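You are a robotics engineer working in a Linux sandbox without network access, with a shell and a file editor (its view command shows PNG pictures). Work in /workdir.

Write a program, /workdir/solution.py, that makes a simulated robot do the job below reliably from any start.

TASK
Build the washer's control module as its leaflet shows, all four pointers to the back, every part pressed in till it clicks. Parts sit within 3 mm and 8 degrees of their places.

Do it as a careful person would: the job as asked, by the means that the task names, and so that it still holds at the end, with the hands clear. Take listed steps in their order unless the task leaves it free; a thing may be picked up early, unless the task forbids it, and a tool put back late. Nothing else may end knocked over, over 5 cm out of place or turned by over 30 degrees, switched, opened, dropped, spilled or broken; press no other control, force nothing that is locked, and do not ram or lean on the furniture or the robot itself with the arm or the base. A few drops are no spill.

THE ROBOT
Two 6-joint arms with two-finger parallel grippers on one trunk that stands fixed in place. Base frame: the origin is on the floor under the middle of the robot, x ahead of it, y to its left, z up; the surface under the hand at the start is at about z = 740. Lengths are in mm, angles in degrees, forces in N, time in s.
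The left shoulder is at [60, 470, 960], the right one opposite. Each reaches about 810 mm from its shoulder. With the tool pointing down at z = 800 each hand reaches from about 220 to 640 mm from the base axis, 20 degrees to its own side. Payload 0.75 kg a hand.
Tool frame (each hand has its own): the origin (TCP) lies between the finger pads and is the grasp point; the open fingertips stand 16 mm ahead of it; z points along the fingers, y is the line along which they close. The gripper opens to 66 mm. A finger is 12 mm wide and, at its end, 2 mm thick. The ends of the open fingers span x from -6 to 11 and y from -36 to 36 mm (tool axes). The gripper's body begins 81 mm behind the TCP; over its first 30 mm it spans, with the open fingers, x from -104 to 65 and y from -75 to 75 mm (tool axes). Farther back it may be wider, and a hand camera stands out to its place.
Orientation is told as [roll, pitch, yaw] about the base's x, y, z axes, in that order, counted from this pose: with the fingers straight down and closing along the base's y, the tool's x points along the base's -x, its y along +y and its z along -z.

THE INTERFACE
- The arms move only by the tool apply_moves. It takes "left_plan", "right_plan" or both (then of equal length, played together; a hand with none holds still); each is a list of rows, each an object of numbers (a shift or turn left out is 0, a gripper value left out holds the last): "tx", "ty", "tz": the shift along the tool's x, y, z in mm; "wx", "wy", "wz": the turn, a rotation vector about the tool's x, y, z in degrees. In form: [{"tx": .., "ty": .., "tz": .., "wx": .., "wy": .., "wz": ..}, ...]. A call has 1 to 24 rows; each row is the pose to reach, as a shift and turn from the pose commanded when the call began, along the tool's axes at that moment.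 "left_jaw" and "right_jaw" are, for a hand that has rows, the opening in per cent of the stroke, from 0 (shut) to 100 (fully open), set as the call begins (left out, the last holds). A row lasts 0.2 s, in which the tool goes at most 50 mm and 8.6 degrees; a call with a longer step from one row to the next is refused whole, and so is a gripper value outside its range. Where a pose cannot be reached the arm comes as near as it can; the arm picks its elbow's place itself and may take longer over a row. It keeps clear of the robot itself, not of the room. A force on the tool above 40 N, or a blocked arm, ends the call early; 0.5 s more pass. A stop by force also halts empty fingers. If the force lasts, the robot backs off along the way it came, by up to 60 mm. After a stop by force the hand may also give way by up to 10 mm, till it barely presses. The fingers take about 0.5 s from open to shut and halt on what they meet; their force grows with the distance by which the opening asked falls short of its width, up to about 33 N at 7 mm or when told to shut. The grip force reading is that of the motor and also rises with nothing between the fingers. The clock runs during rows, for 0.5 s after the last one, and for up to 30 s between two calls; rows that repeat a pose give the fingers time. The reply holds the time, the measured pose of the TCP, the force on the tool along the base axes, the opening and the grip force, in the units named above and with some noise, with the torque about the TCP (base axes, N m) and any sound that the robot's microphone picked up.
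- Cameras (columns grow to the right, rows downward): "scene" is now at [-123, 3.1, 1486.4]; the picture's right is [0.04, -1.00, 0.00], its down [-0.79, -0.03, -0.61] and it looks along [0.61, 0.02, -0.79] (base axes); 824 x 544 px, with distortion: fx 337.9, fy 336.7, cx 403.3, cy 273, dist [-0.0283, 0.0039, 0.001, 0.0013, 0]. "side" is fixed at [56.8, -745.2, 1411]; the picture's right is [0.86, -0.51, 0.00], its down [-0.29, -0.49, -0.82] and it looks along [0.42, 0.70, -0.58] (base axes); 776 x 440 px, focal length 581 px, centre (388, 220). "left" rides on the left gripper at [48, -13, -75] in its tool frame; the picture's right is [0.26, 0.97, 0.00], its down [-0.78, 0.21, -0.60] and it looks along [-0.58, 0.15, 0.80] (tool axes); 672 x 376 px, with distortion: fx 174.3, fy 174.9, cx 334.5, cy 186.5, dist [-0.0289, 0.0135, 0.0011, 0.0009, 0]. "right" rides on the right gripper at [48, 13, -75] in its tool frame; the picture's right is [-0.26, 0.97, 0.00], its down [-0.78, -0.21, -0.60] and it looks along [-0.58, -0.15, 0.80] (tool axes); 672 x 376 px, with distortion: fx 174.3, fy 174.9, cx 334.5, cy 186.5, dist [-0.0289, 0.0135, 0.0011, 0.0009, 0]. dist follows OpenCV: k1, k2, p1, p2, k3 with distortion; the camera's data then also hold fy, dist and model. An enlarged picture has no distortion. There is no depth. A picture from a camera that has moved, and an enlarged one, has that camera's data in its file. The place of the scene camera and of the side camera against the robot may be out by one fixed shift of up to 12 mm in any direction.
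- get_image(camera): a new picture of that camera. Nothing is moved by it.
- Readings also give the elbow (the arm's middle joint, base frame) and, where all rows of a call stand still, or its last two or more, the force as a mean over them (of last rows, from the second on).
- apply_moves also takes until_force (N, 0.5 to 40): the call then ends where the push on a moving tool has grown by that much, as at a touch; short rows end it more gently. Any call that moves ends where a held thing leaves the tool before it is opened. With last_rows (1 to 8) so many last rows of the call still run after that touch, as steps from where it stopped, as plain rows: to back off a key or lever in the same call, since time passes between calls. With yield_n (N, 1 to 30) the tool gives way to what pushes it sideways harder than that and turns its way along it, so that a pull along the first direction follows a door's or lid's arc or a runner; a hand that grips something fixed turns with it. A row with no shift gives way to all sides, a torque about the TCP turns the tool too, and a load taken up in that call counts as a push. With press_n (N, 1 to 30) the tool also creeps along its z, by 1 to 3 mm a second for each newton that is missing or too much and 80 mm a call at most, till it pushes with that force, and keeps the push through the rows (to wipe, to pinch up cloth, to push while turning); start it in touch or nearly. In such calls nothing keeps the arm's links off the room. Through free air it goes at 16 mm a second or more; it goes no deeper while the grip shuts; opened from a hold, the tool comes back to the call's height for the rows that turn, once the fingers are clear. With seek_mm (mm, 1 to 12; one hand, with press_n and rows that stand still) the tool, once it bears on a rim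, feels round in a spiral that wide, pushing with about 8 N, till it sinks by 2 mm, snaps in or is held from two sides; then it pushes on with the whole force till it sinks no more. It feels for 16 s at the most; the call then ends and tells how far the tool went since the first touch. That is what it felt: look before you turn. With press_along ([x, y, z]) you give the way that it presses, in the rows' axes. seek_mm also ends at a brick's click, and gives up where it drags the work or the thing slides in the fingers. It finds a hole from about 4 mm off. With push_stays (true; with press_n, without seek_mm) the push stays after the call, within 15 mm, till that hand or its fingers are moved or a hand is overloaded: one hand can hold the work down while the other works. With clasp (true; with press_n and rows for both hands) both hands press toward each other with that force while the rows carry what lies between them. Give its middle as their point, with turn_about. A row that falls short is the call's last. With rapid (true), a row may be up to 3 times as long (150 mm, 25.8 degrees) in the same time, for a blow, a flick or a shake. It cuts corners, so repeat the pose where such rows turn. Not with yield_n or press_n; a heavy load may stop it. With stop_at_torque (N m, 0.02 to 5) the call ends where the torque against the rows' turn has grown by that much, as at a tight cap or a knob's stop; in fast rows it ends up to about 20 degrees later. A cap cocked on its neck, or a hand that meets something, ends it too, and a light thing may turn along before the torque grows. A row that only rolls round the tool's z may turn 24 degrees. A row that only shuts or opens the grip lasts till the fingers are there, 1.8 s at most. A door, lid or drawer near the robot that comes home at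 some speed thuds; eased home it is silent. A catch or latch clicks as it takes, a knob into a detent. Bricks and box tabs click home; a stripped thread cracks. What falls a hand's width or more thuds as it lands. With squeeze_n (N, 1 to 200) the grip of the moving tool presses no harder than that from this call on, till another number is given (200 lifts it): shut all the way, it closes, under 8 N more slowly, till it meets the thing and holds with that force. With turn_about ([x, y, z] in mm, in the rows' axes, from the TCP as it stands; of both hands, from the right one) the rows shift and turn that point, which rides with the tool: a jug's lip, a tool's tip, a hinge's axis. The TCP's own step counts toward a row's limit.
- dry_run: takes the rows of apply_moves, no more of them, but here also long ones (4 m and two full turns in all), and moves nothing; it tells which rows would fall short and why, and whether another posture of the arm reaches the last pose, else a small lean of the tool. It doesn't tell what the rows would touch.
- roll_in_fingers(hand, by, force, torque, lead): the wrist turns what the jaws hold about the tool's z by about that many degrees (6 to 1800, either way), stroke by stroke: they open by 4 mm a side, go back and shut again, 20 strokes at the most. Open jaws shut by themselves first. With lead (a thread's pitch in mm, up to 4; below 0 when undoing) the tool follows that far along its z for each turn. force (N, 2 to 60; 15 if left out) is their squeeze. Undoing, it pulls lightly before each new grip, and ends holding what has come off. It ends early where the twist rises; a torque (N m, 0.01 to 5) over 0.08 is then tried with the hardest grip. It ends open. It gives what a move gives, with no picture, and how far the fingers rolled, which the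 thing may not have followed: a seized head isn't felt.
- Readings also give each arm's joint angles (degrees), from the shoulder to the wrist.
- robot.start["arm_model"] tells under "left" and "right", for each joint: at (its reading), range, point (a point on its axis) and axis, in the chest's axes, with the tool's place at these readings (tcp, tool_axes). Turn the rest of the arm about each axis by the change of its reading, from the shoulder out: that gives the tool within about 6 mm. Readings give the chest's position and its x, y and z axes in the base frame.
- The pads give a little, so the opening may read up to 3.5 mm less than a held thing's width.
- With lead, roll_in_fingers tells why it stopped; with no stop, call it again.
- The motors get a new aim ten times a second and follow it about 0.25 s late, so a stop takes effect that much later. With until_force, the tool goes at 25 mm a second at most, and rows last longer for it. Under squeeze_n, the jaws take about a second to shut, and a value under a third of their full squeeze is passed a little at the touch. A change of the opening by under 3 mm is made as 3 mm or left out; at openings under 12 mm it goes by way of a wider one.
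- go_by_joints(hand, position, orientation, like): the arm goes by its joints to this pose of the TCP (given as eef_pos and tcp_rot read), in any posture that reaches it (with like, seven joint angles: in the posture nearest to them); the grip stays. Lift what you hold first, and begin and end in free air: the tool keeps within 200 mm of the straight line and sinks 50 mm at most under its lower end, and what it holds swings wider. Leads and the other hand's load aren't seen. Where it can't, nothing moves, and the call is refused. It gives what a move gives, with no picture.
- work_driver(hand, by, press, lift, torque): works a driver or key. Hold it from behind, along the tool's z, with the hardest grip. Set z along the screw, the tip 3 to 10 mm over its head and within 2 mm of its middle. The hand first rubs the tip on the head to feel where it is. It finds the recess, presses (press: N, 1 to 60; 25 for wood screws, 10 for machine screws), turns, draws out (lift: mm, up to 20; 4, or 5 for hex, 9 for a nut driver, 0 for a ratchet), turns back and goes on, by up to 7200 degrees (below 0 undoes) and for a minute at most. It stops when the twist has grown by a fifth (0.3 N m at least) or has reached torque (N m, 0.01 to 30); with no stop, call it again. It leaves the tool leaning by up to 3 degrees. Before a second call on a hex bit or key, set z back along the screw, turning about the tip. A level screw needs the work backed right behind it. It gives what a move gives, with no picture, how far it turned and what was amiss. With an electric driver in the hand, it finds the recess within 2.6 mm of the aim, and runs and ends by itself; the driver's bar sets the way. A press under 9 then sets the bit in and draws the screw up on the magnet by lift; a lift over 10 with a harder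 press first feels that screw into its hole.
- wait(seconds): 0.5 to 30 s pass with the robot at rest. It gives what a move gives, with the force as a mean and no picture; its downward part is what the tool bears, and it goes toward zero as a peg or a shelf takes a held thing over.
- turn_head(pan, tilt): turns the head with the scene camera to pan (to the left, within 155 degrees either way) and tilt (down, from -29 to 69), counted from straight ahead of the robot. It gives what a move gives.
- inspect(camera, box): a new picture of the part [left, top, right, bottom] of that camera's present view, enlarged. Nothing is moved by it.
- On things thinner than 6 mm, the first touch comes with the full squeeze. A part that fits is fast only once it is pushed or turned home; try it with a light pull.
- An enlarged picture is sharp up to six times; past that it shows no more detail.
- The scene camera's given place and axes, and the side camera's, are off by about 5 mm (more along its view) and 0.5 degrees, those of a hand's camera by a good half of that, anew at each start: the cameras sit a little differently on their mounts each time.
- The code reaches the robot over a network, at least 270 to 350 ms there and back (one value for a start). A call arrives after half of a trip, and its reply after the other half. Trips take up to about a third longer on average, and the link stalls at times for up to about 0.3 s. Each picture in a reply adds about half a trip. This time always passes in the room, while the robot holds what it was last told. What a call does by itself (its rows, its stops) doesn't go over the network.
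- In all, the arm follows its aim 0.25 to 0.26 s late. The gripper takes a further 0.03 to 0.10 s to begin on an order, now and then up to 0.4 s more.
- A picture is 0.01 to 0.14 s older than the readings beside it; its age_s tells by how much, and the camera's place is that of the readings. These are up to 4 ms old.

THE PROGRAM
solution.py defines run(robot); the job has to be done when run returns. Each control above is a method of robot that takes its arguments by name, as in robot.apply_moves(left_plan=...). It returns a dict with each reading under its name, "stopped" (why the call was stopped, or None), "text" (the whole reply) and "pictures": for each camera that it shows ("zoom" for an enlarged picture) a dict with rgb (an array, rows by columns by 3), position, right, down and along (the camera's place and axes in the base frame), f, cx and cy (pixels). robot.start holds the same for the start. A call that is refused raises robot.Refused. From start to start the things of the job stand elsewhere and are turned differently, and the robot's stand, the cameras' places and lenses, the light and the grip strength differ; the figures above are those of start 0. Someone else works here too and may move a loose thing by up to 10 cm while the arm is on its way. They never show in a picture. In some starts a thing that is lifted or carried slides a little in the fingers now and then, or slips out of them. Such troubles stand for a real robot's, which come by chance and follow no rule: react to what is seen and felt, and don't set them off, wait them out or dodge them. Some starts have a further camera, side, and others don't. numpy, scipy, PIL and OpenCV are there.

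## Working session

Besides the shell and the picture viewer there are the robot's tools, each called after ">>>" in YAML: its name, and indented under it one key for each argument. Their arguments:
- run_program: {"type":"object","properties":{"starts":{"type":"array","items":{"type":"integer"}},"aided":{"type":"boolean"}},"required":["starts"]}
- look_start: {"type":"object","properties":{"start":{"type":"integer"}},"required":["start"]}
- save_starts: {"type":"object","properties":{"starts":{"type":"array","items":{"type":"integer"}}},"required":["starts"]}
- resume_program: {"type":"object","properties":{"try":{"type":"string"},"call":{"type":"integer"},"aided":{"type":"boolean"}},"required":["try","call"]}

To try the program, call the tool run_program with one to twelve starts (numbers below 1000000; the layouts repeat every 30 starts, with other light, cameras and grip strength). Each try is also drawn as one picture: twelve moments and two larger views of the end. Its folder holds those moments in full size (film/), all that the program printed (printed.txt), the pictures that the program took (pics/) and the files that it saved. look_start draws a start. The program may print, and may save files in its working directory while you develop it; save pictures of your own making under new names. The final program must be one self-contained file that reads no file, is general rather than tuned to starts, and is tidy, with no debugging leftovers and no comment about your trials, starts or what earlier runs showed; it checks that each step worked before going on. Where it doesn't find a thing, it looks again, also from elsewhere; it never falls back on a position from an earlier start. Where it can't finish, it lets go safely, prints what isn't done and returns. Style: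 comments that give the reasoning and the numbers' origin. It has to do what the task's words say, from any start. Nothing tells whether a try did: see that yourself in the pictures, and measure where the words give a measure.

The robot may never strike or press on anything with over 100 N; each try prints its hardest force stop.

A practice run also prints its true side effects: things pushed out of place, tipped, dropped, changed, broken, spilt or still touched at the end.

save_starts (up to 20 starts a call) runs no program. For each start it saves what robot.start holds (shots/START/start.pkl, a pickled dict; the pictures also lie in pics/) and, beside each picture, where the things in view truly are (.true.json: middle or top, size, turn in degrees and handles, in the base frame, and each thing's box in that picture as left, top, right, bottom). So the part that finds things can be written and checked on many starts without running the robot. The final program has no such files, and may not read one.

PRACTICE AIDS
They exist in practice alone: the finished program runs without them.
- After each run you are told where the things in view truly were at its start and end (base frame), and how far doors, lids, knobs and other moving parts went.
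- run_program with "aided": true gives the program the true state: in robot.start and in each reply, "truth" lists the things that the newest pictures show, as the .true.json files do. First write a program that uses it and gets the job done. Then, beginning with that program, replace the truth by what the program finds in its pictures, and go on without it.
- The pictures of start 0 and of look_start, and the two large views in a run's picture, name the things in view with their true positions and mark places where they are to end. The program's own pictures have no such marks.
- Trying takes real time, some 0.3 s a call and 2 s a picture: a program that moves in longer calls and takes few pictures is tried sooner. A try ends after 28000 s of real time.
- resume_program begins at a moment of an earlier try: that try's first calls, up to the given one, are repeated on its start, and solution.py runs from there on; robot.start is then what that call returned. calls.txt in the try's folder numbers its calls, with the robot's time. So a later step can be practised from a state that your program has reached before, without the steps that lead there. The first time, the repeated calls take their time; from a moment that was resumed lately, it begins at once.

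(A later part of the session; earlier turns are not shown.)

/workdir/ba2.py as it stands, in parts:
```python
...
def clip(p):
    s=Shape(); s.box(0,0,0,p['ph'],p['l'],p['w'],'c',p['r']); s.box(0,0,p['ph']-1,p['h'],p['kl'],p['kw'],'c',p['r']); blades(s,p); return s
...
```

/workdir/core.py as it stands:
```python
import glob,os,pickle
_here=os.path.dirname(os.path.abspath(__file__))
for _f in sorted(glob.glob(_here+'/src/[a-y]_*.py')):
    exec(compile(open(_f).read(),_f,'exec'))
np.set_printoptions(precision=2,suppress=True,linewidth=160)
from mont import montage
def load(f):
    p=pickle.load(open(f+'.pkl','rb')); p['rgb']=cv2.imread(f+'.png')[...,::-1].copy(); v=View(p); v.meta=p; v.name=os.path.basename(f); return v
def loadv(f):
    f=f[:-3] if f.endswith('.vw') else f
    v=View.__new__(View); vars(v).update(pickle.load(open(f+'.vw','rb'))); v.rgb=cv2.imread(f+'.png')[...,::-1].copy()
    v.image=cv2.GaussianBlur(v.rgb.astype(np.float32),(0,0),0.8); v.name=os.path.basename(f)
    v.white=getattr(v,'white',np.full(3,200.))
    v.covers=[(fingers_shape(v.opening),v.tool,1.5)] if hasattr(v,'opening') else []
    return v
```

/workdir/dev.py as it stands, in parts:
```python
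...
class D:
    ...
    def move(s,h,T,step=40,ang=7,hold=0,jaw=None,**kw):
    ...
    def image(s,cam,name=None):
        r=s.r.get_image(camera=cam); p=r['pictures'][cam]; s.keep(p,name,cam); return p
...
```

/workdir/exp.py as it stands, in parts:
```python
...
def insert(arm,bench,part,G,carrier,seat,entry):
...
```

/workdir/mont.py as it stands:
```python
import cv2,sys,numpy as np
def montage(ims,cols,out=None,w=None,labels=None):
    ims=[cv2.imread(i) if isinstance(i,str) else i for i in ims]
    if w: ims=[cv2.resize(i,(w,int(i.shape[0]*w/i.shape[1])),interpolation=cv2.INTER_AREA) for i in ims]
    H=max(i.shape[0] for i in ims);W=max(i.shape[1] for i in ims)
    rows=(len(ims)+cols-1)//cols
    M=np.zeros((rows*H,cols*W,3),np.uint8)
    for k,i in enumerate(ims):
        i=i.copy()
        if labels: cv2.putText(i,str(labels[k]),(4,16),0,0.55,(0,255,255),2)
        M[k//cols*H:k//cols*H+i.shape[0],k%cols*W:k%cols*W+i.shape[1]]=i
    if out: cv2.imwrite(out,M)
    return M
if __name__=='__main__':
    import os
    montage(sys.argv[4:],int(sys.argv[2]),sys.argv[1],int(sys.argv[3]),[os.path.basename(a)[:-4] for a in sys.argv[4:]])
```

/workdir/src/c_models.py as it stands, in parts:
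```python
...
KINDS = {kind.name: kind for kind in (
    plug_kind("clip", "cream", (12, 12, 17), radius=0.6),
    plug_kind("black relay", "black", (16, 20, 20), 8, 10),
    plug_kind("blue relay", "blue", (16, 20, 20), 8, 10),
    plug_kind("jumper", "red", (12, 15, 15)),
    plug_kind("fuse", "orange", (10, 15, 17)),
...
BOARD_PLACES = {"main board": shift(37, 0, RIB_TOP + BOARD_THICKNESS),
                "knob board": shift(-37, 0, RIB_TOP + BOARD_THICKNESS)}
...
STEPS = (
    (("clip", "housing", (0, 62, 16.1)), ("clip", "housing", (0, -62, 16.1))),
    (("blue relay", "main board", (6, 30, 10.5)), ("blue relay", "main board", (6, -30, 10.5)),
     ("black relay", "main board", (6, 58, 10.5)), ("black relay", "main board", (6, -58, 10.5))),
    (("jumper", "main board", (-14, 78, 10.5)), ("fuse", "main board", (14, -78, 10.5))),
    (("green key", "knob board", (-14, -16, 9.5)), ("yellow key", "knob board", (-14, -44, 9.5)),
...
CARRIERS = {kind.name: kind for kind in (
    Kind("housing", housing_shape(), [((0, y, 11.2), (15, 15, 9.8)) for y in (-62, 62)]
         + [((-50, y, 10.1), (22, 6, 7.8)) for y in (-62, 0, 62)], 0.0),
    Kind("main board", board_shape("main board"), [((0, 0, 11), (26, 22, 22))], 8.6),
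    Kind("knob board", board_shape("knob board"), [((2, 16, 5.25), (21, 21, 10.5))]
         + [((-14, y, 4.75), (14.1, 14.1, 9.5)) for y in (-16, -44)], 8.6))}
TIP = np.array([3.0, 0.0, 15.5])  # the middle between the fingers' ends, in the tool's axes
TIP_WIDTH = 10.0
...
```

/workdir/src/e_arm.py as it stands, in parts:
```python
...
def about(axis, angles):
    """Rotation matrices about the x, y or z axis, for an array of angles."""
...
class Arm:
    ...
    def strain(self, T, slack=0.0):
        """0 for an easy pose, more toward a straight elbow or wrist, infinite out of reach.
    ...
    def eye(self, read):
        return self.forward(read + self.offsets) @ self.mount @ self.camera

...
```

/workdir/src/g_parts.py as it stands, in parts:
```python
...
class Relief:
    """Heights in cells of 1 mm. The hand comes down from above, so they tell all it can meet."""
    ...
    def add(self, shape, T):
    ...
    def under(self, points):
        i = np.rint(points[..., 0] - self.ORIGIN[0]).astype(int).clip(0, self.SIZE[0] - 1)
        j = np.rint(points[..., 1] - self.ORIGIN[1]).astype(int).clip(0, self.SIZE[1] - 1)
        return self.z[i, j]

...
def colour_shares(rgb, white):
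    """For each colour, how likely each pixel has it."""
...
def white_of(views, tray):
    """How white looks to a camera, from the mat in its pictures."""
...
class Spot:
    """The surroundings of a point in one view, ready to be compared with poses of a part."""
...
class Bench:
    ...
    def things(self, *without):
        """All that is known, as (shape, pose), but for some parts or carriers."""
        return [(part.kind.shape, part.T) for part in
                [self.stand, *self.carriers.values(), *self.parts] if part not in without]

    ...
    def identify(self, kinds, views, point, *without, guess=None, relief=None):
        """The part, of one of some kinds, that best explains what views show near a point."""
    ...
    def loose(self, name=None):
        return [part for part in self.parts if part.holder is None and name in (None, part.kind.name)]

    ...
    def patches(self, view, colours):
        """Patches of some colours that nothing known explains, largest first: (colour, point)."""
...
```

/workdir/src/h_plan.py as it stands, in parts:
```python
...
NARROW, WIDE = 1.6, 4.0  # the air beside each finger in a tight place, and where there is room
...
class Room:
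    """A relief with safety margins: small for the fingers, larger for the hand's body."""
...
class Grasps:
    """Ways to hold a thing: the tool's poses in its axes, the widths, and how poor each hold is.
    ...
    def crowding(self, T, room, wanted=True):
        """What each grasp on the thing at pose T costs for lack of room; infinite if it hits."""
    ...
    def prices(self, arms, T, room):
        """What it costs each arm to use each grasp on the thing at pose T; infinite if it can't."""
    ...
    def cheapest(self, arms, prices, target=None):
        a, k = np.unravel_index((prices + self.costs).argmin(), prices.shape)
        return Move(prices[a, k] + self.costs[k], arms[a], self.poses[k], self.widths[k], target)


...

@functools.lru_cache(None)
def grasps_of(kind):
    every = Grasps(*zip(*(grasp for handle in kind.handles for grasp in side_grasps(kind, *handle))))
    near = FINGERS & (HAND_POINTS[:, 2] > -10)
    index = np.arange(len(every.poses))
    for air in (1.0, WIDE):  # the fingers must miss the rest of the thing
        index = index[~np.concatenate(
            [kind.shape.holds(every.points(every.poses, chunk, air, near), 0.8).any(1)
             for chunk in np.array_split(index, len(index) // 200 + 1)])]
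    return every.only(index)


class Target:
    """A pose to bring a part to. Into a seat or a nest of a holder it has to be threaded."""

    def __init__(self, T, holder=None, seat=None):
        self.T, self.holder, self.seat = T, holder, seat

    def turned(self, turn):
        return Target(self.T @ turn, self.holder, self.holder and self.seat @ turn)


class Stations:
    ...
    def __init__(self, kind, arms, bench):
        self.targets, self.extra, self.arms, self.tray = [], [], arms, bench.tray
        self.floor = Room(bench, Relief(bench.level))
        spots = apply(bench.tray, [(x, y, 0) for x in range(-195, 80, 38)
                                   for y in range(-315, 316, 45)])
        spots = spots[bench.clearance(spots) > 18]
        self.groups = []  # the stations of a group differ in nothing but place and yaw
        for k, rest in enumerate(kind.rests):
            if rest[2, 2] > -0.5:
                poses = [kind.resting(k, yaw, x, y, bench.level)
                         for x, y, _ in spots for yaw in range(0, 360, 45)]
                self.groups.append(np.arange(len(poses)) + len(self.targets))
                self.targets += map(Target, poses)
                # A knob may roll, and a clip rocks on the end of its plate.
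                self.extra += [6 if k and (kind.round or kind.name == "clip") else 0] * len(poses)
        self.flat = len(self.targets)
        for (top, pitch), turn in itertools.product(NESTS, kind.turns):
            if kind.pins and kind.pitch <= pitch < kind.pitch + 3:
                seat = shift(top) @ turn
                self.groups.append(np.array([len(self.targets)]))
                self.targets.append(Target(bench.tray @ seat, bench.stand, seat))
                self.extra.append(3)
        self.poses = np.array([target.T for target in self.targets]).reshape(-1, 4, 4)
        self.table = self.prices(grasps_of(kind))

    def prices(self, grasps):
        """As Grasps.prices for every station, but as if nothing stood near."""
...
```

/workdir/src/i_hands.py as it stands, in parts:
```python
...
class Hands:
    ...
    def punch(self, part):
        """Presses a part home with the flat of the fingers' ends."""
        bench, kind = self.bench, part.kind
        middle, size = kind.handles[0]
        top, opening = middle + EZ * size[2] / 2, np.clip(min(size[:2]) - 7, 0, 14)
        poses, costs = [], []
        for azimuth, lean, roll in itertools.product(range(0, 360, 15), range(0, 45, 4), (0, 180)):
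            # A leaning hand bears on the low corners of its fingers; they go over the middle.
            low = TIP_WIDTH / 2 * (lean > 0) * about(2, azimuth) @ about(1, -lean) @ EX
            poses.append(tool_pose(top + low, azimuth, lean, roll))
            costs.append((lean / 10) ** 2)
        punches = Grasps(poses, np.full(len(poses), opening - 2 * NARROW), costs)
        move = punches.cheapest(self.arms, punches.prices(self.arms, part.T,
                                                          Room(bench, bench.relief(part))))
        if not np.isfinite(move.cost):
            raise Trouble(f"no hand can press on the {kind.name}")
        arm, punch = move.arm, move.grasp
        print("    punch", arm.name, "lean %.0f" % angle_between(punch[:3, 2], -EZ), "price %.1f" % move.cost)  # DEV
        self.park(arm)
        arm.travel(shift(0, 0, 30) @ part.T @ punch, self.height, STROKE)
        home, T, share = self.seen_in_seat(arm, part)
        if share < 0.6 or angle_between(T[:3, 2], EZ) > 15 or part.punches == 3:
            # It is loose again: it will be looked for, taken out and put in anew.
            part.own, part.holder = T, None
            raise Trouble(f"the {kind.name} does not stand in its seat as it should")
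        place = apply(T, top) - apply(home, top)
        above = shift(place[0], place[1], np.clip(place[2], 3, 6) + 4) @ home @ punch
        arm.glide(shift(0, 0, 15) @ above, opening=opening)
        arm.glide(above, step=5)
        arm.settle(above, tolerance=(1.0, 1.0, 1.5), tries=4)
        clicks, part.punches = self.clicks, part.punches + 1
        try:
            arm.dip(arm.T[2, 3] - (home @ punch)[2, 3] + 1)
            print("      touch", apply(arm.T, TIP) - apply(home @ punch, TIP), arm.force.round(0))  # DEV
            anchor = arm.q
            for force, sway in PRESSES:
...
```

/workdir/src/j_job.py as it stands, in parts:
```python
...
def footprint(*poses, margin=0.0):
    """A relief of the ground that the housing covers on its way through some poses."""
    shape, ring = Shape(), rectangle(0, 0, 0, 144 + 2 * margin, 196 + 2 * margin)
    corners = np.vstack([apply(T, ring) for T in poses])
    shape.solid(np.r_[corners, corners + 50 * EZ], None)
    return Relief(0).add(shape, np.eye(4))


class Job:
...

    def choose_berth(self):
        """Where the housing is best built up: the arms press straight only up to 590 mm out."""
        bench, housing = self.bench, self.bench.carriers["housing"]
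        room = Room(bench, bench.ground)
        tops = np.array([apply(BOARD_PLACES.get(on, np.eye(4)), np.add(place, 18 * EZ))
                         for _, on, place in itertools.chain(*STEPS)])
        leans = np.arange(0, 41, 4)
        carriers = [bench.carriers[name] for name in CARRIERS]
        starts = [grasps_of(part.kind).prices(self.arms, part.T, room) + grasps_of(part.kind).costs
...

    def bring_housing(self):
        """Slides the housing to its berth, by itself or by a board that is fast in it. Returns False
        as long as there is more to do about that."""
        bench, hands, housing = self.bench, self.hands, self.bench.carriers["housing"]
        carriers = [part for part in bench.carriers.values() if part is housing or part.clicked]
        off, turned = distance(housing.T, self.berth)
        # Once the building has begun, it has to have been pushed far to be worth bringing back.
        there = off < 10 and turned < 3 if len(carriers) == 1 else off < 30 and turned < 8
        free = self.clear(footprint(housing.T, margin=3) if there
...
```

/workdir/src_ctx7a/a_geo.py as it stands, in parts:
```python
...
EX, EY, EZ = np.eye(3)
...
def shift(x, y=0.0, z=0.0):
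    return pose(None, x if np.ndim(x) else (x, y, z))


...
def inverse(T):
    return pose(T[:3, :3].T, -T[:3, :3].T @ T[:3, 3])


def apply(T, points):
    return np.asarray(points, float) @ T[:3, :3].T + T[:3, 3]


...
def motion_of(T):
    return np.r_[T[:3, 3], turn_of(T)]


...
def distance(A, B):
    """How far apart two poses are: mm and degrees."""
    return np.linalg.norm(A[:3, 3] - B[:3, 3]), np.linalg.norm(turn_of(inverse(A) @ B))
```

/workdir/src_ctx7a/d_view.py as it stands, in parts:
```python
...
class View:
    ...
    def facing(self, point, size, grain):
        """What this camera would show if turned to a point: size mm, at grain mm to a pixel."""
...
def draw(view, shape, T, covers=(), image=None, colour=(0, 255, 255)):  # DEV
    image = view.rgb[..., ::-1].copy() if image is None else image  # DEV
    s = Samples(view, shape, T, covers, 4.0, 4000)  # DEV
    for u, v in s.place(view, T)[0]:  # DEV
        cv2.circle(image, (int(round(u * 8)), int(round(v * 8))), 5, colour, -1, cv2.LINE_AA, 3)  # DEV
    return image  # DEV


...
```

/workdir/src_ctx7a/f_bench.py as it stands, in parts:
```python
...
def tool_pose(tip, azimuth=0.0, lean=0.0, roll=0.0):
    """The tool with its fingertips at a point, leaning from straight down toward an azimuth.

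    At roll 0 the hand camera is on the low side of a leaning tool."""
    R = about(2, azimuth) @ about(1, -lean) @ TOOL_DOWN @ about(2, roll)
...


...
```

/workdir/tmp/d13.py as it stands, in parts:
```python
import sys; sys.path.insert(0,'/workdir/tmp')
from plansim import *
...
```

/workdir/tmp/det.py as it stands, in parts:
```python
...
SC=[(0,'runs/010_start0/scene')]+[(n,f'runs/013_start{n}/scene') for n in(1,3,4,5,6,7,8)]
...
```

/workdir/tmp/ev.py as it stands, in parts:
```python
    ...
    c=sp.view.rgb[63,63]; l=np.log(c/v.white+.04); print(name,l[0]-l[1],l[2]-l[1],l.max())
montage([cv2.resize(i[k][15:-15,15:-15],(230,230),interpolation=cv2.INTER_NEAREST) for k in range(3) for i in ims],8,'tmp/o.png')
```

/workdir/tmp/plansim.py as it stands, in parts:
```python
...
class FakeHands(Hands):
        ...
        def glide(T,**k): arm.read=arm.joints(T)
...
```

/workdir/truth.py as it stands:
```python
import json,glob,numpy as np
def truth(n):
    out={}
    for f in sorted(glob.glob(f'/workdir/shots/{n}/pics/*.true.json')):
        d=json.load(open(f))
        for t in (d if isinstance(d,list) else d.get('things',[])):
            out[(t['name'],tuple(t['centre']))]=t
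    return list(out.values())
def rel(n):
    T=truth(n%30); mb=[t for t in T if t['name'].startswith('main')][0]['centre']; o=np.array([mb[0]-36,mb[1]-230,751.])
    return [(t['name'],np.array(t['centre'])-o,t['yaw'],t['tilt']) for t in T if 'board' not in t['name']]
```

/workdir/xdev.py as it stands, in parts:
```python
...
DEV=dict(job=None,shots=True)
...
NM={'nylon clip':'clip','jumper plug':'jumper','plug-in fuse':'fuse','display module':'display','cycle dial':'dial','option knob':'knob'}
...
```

```bash
cd /workdir; python - <<'EOF'
def sub(f,a,b,n=1):
    s=open(f).read(); assert s.count(a)>=1,(f,a); assert n!=1 or s.count(a)==1,(f,a,s.count(a)); open(f,'w').write(s.replace(a,b))
f='src/h_plan.py'
sub(f,"            if rest[2, 2] > -0.5:\n","            if rest[2, 2] > -0.5 or kind.name == \"clip\":  # only a clip needs to stand on its head\n")
f='src/j_job.py'
s=open(f).read()
a=s.index('    def choose_berth(self):'); b=s.index('    def bring_housing(self):')
s=s[:a]+'''    def tool_poses(self):
        """For putting each part in, and for pressing it: the tool's poses, in the housing's axes,
        that have room once the earlier parts are there, and what each costs."""
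        housing, found = self.bench.tray, []
        relief = Relief(self.bench.level).add(CARRIERS["housing"].shape, housing)
        for name, seat in BOARD_PLACES.items():
            relief.add(CARRIERS[name].shape, housing @ seat)
        for name, on, place in itertools.chain(*STEPS):
            kind, seat = KINDS[name], BOARD_PLACES.get(on, np.eye(4)) @ shift(place)
            room = Room(self.bench, relief)
            for grasps in (grasps_of(kind), punches_of(kind)):
                costs = grasps.crowding(housing @ seat, room) + grasps.costs
                best = np.argsort(costs)[:min(300, np.isfinite(costs).sum())]
                found.append((seat @ grasps.poses[best], costs[best]))
            relief.add(kind.shape, housing @ seat)
        return found

    def choose_berth(self):
        """Where the housing is best built up: the arms press straight only up to 590 mm out."""
        bench, housing = self.bench, self.bench.carriers["housing"]
        room, needs = Room(bench, bench.ground), self.tool_poses()
        starts = {name: grasps_of(part.kind).prices(self.arms, part.T, room)
                  for name, part in bench.carriers.items()}
        # Sideways it has 40 mm between the nests.
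        berths = [bench.tray @ shift(x, y) for x in range(-135, 1, 15) for y in range(-36, 37, 18)]
        options = []
        for T in berths + ([housing.T] if distance(bench.tray, housing.T)[1] < 2 else []):
            work = sum(min(60, *((arm.strain(T @ poses) + costs).min() for arm in self.arms))
                       for poses, costs in needs)
            swept = footprint(housing.T, T, margin=15)
            blockers = sum(swept.under(apply(part.T, part.kind.probes)).any()
                           for part in bench.loose())
            way = distance(housing.T, T)[0]
            # Nearer than 420 mm, a leaning hand would meet the robot's stand.
            options.append((work / 2 + 1.5 * blockers + way / 50 + 2 * (way > 0)
                            + max(420 - T[0, 3], 0) / 3, T))
        best = (np.inf, housing.T)
        for cost, T in sorted(options, key=lambda option: option[0]):
            for name, part in bench.carriers.items():  # the carriers have to get there, too
                goal, grasps = T @ BOARD_PLACES.get(name, np.eye(4)), grasps_of(part.kind)
                if cost < best[0] and distance(goal, part.T)[0] > 0:
                    cost += (starts[name] + grasps.prices(self.arms, goal, room) + grasps.costs).min()
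            best = min(best, (cost, T), key=lambda option: option[0])
        print("berth %.1f" % best[0], motion_of(inverse(bench.tray) @ best[1]))  # DEV
        return best[1]

'''+s[b:]
open(f,'w').write(s)
f='src/h_plan.py'
sub(f,'''class Target:
''','''@functools.lru_cache(None)
def punches_of(kind):
    """Ways to press on a thing's top with the ends of both fingers."""
    middle, size = kind.handles[0]
    opening, found = np.clip(min(size[:2]) - 7, 0, 14), []
    for azimuth, lean, roll in itertools.product(range(0, 360, 15), range(0, 45, 4), (0, 180)):
        # A leaning hand bears on the low corners of its fingers; they go over the middle.
        low = TIP_WIDTH / 2 * (lean > 0) * about(2, azimuth) @ about(1, -lean) @ EX
        found.append((tool_pose(middle + EZ * size[2] / 2 + low, azimuth, lean, roll),
                      opening - 2 * NARROW, (lean / 10) ** 2))
    return Grasps(*zip(*found))


class Target:
''')
f='src/i_hands.py'
s=open(f).read()
a=s.index('        bench, kind = self.bench, part.kind\n        middle, size = kind.handles[0]'); b=s.index('        move = punches.cheapest(')
s=s[:a]+'        bench, kind, punches = self.bench, part.kind, punches_of(part.kind)\n'+s[b:]
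s=s.replace("        place = apply(T, top) - apply(home, top)\n","        place = apply(T, apply(punch, TIP)) - apply(home @ punch, TIP)\n")
s=s.replace("arm.glide(shift(0, 0, 15) @ above, opening=opening)","arm.glide(shift(0, 0, 15) @ above, opening=move.width + 2 * NARROW)")
open(f,'w').write(s)
EOF
sed -i 's/^                best = np.argsort(costs)\[:min(300, np.isfinite(costs).sum())\]$/                free = np.isfinite(costs)/; s/found.append((seat @ grasps.poses\[best\], costs\[best\]))/found.append((seat @ grasps.poses[free], costs[free]))/' src/j_job.py
./mk.sh; (python tmp/plansim.py 3 13 7 10 18 > tmp/ps1.txt 2>&1 &  python tmp/plansim.py 1 5 12 6 17 > tmp/ps2.txt 2>&1; wait); cat tmp/ps1.txt tmp/ps2.txt | cut -c1-700
```

```text
3 tray [520. 170.] berth [460. 152.] moves 26 40s FAILS [] 
    kknoy>m ddisx>m | mboay:0 kboax:4 cclix:5 cclix>m cclix:6 brely:4 brely>m brely:4 brely:5 brely:5 jjumy>m jjumy:3 ffusx:2 gkeyy>m gkeyy:3 ykeyy>m ykeyy:5 bkeyy>m bkeyy:5 ddisx:1 kknoy:0 kknox:1 kknox:1 ddiax:0
13 tray [520.  70.] berth [460. 106.] moves 29 39s FAILS [] 
    cclix>m brely>m gkeyy>m | mboay:0 kboax:3 cclix>m cclix:4 ccliz>FETCH[ -50. -300.   10.] ccliy>m cclix>m cclix:4 brely:4 brely:6 brely:5 brely:5 jjumy>m jjumy:4 ffusy>n ffusx:1 gkeyy:3 ykeyy:5 bkeyy>m bkeyy:5 ddisy>m ddisy:8 kknoy:0 kknox:2 kknoy:2 ddiax:4
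7 tray [570. -30.] berth [435. -30.] moves 31 35s FAILS [] 
    brely>m kknoy>m kknoy>m gkeyy>m | mboay:1 kboay:1 cclix>m cclix:4 cclix>m cclix:3 brely:3 brely>m brely:5 brely:6 brely>m brely:5 jjumy:3 ffusz>FETCH[-170. -150.    6.] ffusy>m ffusy>n ffusx:1 gkeyy:4 ykeyy:5 bkeyy>m bkeyy:6 ddisx>FETCH[-170.  255.   14.] ddisx:2 kknoy:0 kknox:1 kknox:1 ddiax:0
10 tray [520. -80.] berth [445. -44.] moves 29 40s FAILS [] 
    cclix>m brely>m ffusy>m | mboay:2 kboay:1 cclix:4 cclix>m cclix:4 brely:5 brely>m brely:3 brely:5 brely>m brely:5 jjumz>FETCH[ -65. -240.    7.] jjumy:3 ffusy>n ffusx:1 gkeyy:4 ykeyy>m ykeyy:5 bkeyy:6 ddisx>FETCH[ 55. 120.  14.] ddisx>m ddisx:2 kknoy:0 kknox:1 kknox:1 ddiax:0
18 tray [520.  70.] berth [460.  34.] moves 30 33s FAILS [] 
    kknox>m gkeyy>m ykeyy>m | mboay:0 kboax:2 cclix:4 cclix:5 brely:4 brelz>FETCH[-170.  105.   10.] brelx:2 brely>m brely:5 brelz>FETCH[ -5. 225.   8.] brely:5 jjumy>m jjumy:3 ffusy>m ffusy>n ffusx:1 gkeyy:3 ykeyy:5 bkeyy>m bkeyy:5 ddisz>FETCH[ -5. 225.  11.] ddisy>m ddisy:8 kknoy:0 kknox:1 kknox:1 ddiax:0
1 tray [620.  70.] berth [485. 106.] moves 33 44s FAILS [] 
    cclix>m brely>m jjumy>m kknox>m kknoy>m ddisy>m bkeyy>m | mboay:0 kboay:5 cclix>m cclix:5 cclix>m cclix:3 brely:4 brely>m brely:4 brely:5 brely>m brely:5 jjumy:5 ffusy>m ffusy>n ffusx:3 gkeyy>m gkeyy:3 ykeyy:5 bkeyy:5 ddisy:5 kknoy:0 kknox:4 kknox:2 ddiax>m ddiax:1
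5 tray [620. 120.] berth [485. 102.] moves 31 39s FAILS [] 
    cclix>m brely>m jjumy>m kknoy>m kknoy>m ykeyy>m | mboay:0 kboay:5 cclix>m cclix:4 cclix:3 brely:4 brely>m brely:4 brely:5 brely>m brely:5 jjumy:7 ffusy>m ffusy>n ffusx:3 gkeyy>m gkeyy:3 ykeyy:5 bkeyy>m bkeyy:5 ddisy:1 kknoy:0 kknox:1 kknox:2 ddiax:1
12 tray [570.  70.] berth [435. 106.] moves 28 38s FAILS [] 
    brely>m ffusy>m ykeyy>m | mboay:0 kboax:3 cclix:4 cclix>m cclix:4 brely:4 brely>m brely:4 brely:8 brely>m brely:5 jjumy:3 ffusy>n ffusx:3 gkeyz>FETCH[-155. -270.    7.] gkeyy:4 ykeyy:5 bkeyy>m bkeyy:5 ddisy>m ddisy:4 kknoy:0 kknox:2 kknoy:2 ddiax:2
6 tray [520.  70.] berth [475. 106.] moves 25 31s FAILS [] 
    brely>m ddisx>m | mboay:0 kboax:3 cclix:4 cclix>m cclix:3 brely:5 brely:5 brely:5 brely:5 jjumy:6 ffusy>n ffusx:2 gkeyz>FETCH[ -65. -270.    7.] gkeyy>m gkeyy:3 ykeyy:5 bkeyy:5 ddisx:2 kknoy:0 kknox:1 kknoy:2 ddiay>m ddiax:0
17 tray [520.  70.] berth [475. 106.] moves 26 31s FAILS [] 
    brely>m jjumy>m ykeyy>m | mboay:0 kboax:3 cclix>m cclix:4 cclix>m cclix:3 brely:5 brely>m brely:4 brely:5 brely:5 jjumy:6 ffusy>m ffusy>n ffusx:2 gkeyy:5 ykeyy:5 bkeyy:5 ddisx:1 kknoy:0 kknox:1 kknoy:4 ddiax:1
```

```bash
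cd /workdir; python -m pyflakes solution.py 2>&1 | head; time python tmp/det.py
```

```text
python3.13: No module named pyflakes
0 missing {'black relay': 1} 7.7 s 1.09 1.24 1.20 1.06 1.01 1.01 0.90 0.91 1.05 0.94 1.01 0.88 0.97 0.83 0.61
  dial         1.09 [ -91. -334.   10.]   1 -21 | cycle dial [ 0.2 -0.2  0.7] 0 -112.0
  knob         1.06 [-168. -231.   10.]   0 147 | option knob [ 0.  -0.2  0.6] 0 57.0
  knob         1.01 [-145. -189.   10.]   0 -85 | option knob [ 0.1 -0.2  0.6] 0 -175.0
  knob         1.01 [-133.   -2.   10.]   0  33 | option knob [ 0.2 -0.1  0.6] 0 -58.0
  green key    0.61 [ 107. -124.    5.]  44  52 | green key [-6.9  6.1  8.2] 53 -82.0
1 missing {} 10.7 s 1.27 1.17 1.13 1.12 1.11 1.13 1.13 0.99 1.09 1.05 0.85 0.97 0.95 0.84 0.92 0.78
  dial         1.27 [-179. -324.   10.]   1 -45 | cycle dial [ 0.1 -0.1  0.7] 0 -134.0
  knob         1.17 [-118.  103.   10.]   0 -54 | option knob [0.1 0.  0.6] 0 -143.0
  knob         1.13 [ -89. -141.   10.]   0 -92 | option knob [ 0.2 -0.1  0.6] 0 -179.0
  knob         1.13 [-122.   29.   10.]   1 178 | option knob [0.1 0.  0.6] 0 88.0
3 missing {'black relay': 2} 14.2 s 1.19 1.23 1.20 1.15 1.13 1.01 1.06 1.01 0.88 0.87 0.97 0.94 0.83 0.70
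  dial         1.19 [-208.  -65.   10.]   1 174 | cycle dial [0.1 0.1 0.7] 0 84.0
  knob         1.15 [-135.  -39.   10.]   0 -77 | option knob [0.2 0.2 0.6] 0 -165.0
  knob         1.13 [-161.  135.   10.]   0 -165 | option knob [0.  0.2 0.6] 0 105.0
  knob         0.88 [-212. -262.   10.]   0 179 | option knob [-0.1  0.   0.6] 0 88.0
4 missing {'display': 1} 14.6 s 1.15 1.23 1.12 1.13 1.10 1.06 0.98 0.96 0.88 1.04 0.84 0.99 0.94 0.93 0.60
  dial         1.15 [-114. -106.   10.]   1 -151 | cycle dial [ 0.2 -0.1  0.7] 0 118.0
  knob         1.13 [ -92. -330.   10.]   0  19 | option knob [ 0.2 -0.1  0.6] 0 -74.0
  knob         1.10 [ -70. -212.   10.]   0 -167 | option knob [ 0.1 -0.2  0.6] 0 104.0
  knob         1.06 [-199. -342.   10.]   0  20 | option knob [ 0.  -0.2  0.6] 0 -72.0
5 missing {} 11.4 s 1.24 1.26 1.10 1.13 1.10 1.02 1.05 0.97 1.09 0.92 1.03 1.02 0.88 0.90 0.63 0.53
  dial         1.24 [-191. -231.   10.]   1 -111 | cycle dial [ 0.1 -0.   0.7] 0 159.0
  knob         1.05 [-155.  -12.   10.]   0 -62 | option knob [0.1 0.1 0.6] 0 -152.0
  knob         0.97 [-150. -161.   10.]   0 -16 | option knob [0.2 0.  0.6] 0 -105.0
  knob         0.63 [-207.    6.   10.]   0 150 | option knob [0.1 0.1 0.6] 0 60.0
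6 missing {'clip': 1} 29.9 s 1.14 1.26 1.22 1.17 1.15 1.13 1.00 1.00 1.11 0.92 1.02 0.86 0.89 0.88 0.83
  dial         1.14 [-171. -305.   10.]   1 -15 | cycle dial [ 0.1 -0.1  0.7] 0 -105.0
  knob         1.17 [-158. -112.   10.]   0 152 | option knob [ 0.  -0.1  0.6] 0 62.0
  knob         1.15 [-161.  -54.   10.]   0  63 | option knob [ 0.1 -0.1  0.6] 0 -27.0
  knob         1.13 [-175. -171.   10.]   0 -173 | option knob [-0.  -0.1  0.6] 0 97.0
7 missing {} 5.5 s 1.17 1.20 1.15 1.18 1.17 1.15 1.05 0.96 1.07 1.07 0.88 1.04 0.82 1.00 0.88 0.92
  dial         1.17 [ -72. -206.   10.]   1 -75 | cycle dial [ 0.2 -0.   0.7] 0 -165.0
  knob         1.18 [-178.   22.   10.]   0  83 | option knob [0.1 0.  0.6] 0 -8.0
  knob         1.17 [-176. -203.   10.]   0 -71 | option knob [ 0.  -0.   0.6] 0 -160.0
  knob         1.15 [-121.  -74.   10.]   1 170 | option knob [ 0.  -0.   0.6] 0 80.0
8 missing {} 11.9 s 1.20 1.24 1.14 1.11 1.11 1.09 1.00 1.02 0.94 0.99 1.05 0.94 0.96 0.87 0.75 0.71
  dial         1.20 [-157. -180.   10.]   1 178 | cycle dial [ 0.2 -0.   0.7] 0 88.0
  knob         1.11 [ -24. -163.   10.]   1 -170 | option knob [0.2 0.  0.6] 0 99.0
  knob         1.11 [-151. -318.   10.]   0 -98 | option knob [ 0.1 -0.1  0.6] 0 172.0
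  knob         1.09 [-198. -314.   10.]   0 160 | option knob [-0.  -0.   0.6] 0 70.0
  blue relay   0.94 [-98. 281.   8.]  90 -155 | blue relay [4.9 0.1 0.1] 90 50.0
real	1m47.023s
user	1m46.589s
sys	0m0.255s
```

```bash
cd /workdir/runs/027_start9; sed -n 2000,2018p log.txt | cut -c1-200; awk '$1>=1684 && $1<=1737' calls.txt | grep inspect | tr '\n' ' '; ls s17[0-3]*
```

```text
    locate main board 0.85 [-0.33  0.2  -0.9  -0.52  0.19  0.08]
      shot 1722
    in seat 0.53 [ 0.29 -1.23  3.06 -2.13 -0.78 -0.47]
      shot 1722
TROUBLE the black relay has not stayed in its seat
      follow 4 [ 0.24 -0.11  1.19] [-0.   -0.12 -0.01 -0.07  0.04  0.15] [-0.1  -1.   -1.   -0.03  1.    0.09]
      follow 15 [-0.89  0.46 -1.63] [-0.12  0.13  0.2   0.23  0.06  0.07] [-1.   -1.    1.   -0.91 -1.   -1.  ]
follows housing 0.90 [-0.95 -0.1  -0.66 -0.78 -0.04 -0.09]
forgets black relay -0.3753050088606074
SURVEY 1731 missing {'black relay': 1}
   doubtful knob 1.12 [ -41. -269.    9.] TRUTH err [ 4.6 -3.2  0.3] tilt 0/0 yaw -0/0
   doubtful dial 1.16 [ -77. -154.   10.] TRUTH err [ 4.5 -3.1  0.7] tilt 1/0 yaw 94/94
   doubtful knob 1.10 [ -77. -304.   10.] TRUTH err [ 4.4 -3.8  0.6] tilt 0/0 yaw -16/-17
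STEP FAILED [('black relay', 'main board', (6, -58, 10.5))]
follows housing 0.90 [-0.02  0.   -0.63 -0.78 -0.03 -0.  ]
SURVEY 1737 missing {'black relay': 1}
   doubtful knob 1.12 [ -41. -269.    9.] TRUTH err [ 4.6 -3.2  0.3] tilt 0/0 yaw -0/0
   doubtful dial 1.16 [ -77. -154.   10.] TRUTH err [ 4.5 -3.1  0.7] tilt 1/0 yaw 94/94
   doubtful knob 1.10 [ -77. -304.   10.] TRUTH err [ 4.4 -3.8  0.6] tilt 0/0 yaw -16/-17
1684 3359.1 s inspect 1687 3371.4 s inspect 1704 3415.5 s inspect 1722 3451.1 s inspect 1726 3460.2 s inspect 1727 3460.8 s inspect 1728 3461.3 s inspect 1729 3461.9 s inspect 1730 3462.4 s inspect 1731 3463.0 s inspect 1732 3464.0 s inspect 1733 3464.6 s inspect 1734 3465.1 s inspect 1735 3465.7 s inspect 1736 3466.2 s inspect 1737 3466.8 s inspect s1704_locate.jpg
s1704_seat.jpg
s1722_locate.jpg
s1722_seat.jpg
s1731_survey.jpg
s1737_survey.jpg
s1739_find.jpg
```

```bash
cd /workdir; cat > tmp/det2.py <<'EOF'
import sys,time; sys.path.insert(0,'/workdir')
from core import *; from truth import *
sys.path.insert(0,'/workdir/tmp'); from det import SC,NM
crops=[];labels=[]
for n,f in SC:
    v=loadv(f); tray=v.tray; v.white=white_of([v],tray); b=Bench(tray)
    for name,c,yaw,tilt in rel(n):
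        k=KINDS[NM.get(name,name)]
        if k.colour=='black' or c[2]<3.5 or c[0]<-205:
            p=apply(tray,c); s=Spot(v,p,b.things()); P=b.patches(v,{k.colour}); d=min([np.linalg.norm((q-p)[:2]) for _,q in P]+[99])
            im=s.view.rgb[...,::-1]; sh=cv2.cvtColor((s.shares[k.colour]*255).astype(np.uint8),cv2.COLOR_GRAY2BGR)
            part=b.identify([k],[v],p)
            if d>12 or part.worth<.6:
                crops+=[draw(s.sharp,k.shape,part.T) if part.T is not None else s.sharp.rgb[...,::-1],sh]; labels+=['%d %s d%.0f'%(n,k.name[:7],d),'w %.2f'%part.worth]
                print(n,k.name,c,tilt,'patch',round(d),'worth %.2f'%part.worth)
montage(crops,6,'tmp/o.png',250,labels)
EOF
python tmp/det2.py; grep -n "PLACE\[1578\|PLACE\[1684" runs/027_start9/log.txt; awk '$1>=1578 && $1<=1684' runs/027_start9/calls.txt | grep inspect | tr '\n' ' '
```

```text
0 black relay [119. 262.  -1.] 61 patch 99 worth 0.25
3 black relay [-208. -152.    8.] 90 patch 99 worth 0.55
3 black relay [116. 247.  -1.] 61 patch 22 worth 0.42
4 display [-208.   64.   10.] 0 patch 74 worth 0.78
6 clip [ 140. -198.   -4.] 94 patch 11 worth 0.14
7 display [115. 196.   3.] 90 patch 12 worth 0.81
1835:PLACE[1578 3116s cpu 211] black relay (6.0, -58.0, 10.5)
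1957:PLACE[1684 3356s cpu 213] black relay (6.0, -58.0, 10.5)
1578 3136.3 s inspect 1580 3142.7 s inspect 1584 3149.0 s inspect 1590 3159.9 s inspect 1593 3167.3 s inspect 1594 3167.9 s inspect 1607 3190.7 s inspect 1608 3191.2 s inspect 1624 3226.3 s inspect 1645 3277.7 s inspect 1663 3322.8 s inspect 1679 3356.2 s inspect 1680 3356.8 s inspect 1681 3357.3 s inspect 1682 3357.9 s inspect 1683 3358.5 s inspect 1684 3359.1 s inspect 
```

View /workdir/tmp/o.png

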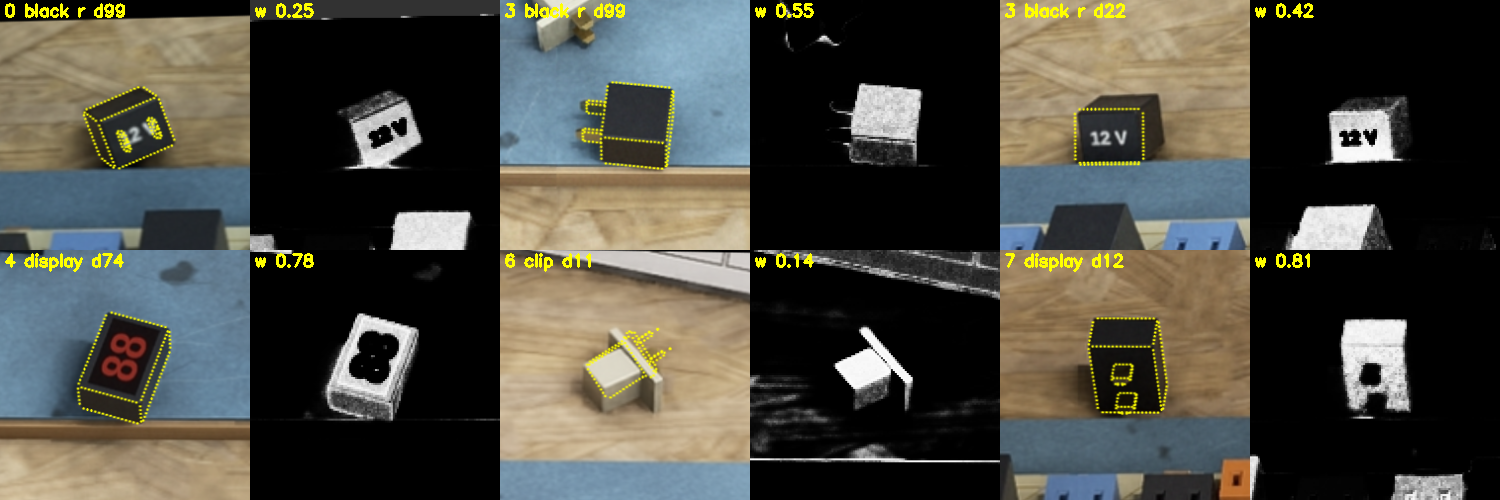

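```bash
cd /workdir; python - <<'EOF'
import sys; sys.path.insert(0,'/workdir')
from truth import *
import collections
D=collections.defaultdict(list)
for n in range(20):
    for nm,c,y,t in rel(n):
        z=c[2]+(11 if (c[0]>101 or c[0]<-219 or abs(c[1])>372) else 0)
        D[nm.split()[-1]].append((t,round(z),n,c.round().astype(int).tolist()))
for k,L in D.items():
    C=collections.Counter((t,z) for t,z,n,c in L)
    print(k,sorted(C.items()))
    print('    ',[(t,n,c) for t,z,n,c in L if C[(t,z)]<=2 and not 88<=t<=95])
EOF
cat > tmp/col.py <<'EOF'
import sys; sys.path.insert(0,'/workdir')
from core import *; from truth import *
sys.path.insert(0,'/workdir/tmp'); from det import SC,NM
S=dict(SC)
for n,c,pts in ((0,(119,262,-1),[(.48,.40),(.52,.50),(.3,.3),(.36,.6)]),(3,(116,247,-1),[(.5,.41),(.61,.52),(.4,.48),(.3,.3),(.3,.6)]),(3,(-208,-152,8),[(.55,.45),(.55,.62),(.3,.3)]),(6,(140,-198,-4),[(.45,.48),(.47,.58),(.58,.46),(.63,.6),(.3,.3),(.33,.6)]),(4,(-208,64,10),[(.45,.63),(.33,.58)])):
    v=loadv(S[n]); v.white=white_of([v],v.tray); s=v.facing(apply(v.tray,c),76,.6)
    for u,w in pts:
        rgb=s.image[int(w*s.height),int(u*s.width)]; l=np.log(rgb/v.white+.04); sh=colour_shares(rgb[None,None],v.white)
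        print(n,(u,w),rgb.round(),np.array([l[0]-l[1],l[2]-l[1],l.max()]),{k:round(float(x[0,0]),2) for k,x in sh.items() if x>.05})
EOF
python tmp/col.py
```

```text
clip [((94, 7), 37), ((98, 7), 2), ((117, 11), 1)]
     [(98, 3, [-213, 6, 7]), (98, 9, [-213, -217, 7]), (117, 13, [120, -152, 0])]
relay [((61, 10), 2), ((74, 13), 1), ((90, 8), 72), ((90, 10), 2), ((90, 19), 1), ((101, 10), 1), ((180, 14), 1)]
     [(61, 0, [119, 262, -1]), (61, 3, [116, 247, -1]), (101, 10, [-97, 199, 10]), (74, 14, [113, 47, 2]), (180, 19, [128, 32, 3])]
plug [((90, 6), 19), ((90, 7), 1)]
     []
fuse [((0, 14), 1), ((90, 5), 19)]
     [(0, 3, [-114, 259, 14])]
dial [((0, 9), 20)]
     []
knob [((0, 9), 60)]
     []
module [((0, 10), 14), ((90, 10), 4), ((90, 14), 2)]
     []
key [((53, 8), 1), ((90, 6), 19)]
     [(53, 0, [114, -130, -3])]
0 (0.48, 0.4) [42. 40. 34.] [ 0.12 -0.16 -1.24] {'wood': 0.13, 'black': 0.16, 'brass': 0.65}
0 (0.52, 0.5) [47. 51. 53.] [-0.    0.   -1.14] {'black': 0.42, 'cream': 0.06, 'white': 0.42, 'brass': 0.09}
0 (0.3, 0.3) [161. 148. 118.] [ 0.16 -0.24 -0.01] {'wood': 0.99}
0 (0.36, 0.6) [53. 45. 30.] [ 0.23 -0.34 -1.04] {'wood': 0.41, 'brass': 0.54}
3 (0.5, 0.41) [64. 57. 49.] [ 0.13 -0.14 -1.05] {'wood': 0.22, 'black': 0.12, 'brass': 0.58}
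3 (0.61, 0.52) [50. 41. 33.] [ 0.18 -0.18 -1.27] {'wood': 0.24, 'black': 0.14, 'brass': 0.59}
3 (0.4, 0.48) [47. 48. 53.] [ 0.    0.08 -1.24] {'black': 0.85, 'white': 0.09}
3 (0.3, 0.3) [188. 170. 137.] [ 0.13 -0.21 -0.05] {'wood': 0.98}
3 (0.3, 0.6) [86. 72. 51.] [ 0.19 -0.31 -0.78] {'wood': 0.82, 'brass': 0.16}
3 (0.55, 0.45) [46. 47. 53.] [ 0.02  0.09 -1.26] {'black': 0.88, 'white': 0.06}
3 (0.55, 0.62) [49. 43. 35.] [ 0.16 -0.17 -1.27] {'wood': 0.18, 'black': 0.16, 'brass': 0.62}
3 (0.3, 0.3) [107. 138. 158.] [-0.19  0.13 -0.25] {'mat': 1.0}
6 (0.45, 0.48) [220. 216. 200.] [ 0.03 -0.08  0.05] {'cream': 0.97}
6 (0.47, 0.58) [143. 132. 109.] [ 0.08 -0.19 -0.37] {'wood': 0.59, 'cream': 0.31, 'brass': 0.07}
6 (0.58, 0.46) [221. 213. 194.] [ 0.04 -0.1   0.05] {'cream': 0.98}
6 (0.63, 0.6) [160. 148. 123.] [ 0.08 -0.18 -0.26] {'wood': 0.56, 'cream': 0.37}
6 (0.3, 0.3) [197. 176. 144.] [ 0.11 -0.2  -0.06] {'wood': 0.96}
6 (0.33, 0.6) [131. 110.  83.] [ 0.17 -0.26 -0.45] {'wood': 0.98}
4 (0.45, 0.63) [41. 36. 31.] [ 0.14 -0.15 -1.38] {'wood': 0.09, 'black': 0.29, 'brass': 0.58}
4 (0.33, 0.58) [41. 37. 32.] [ 0.12 -0.13 -1.38] {'black': 0.4, 'cream': 0.05, 'brass': 0.49}
```

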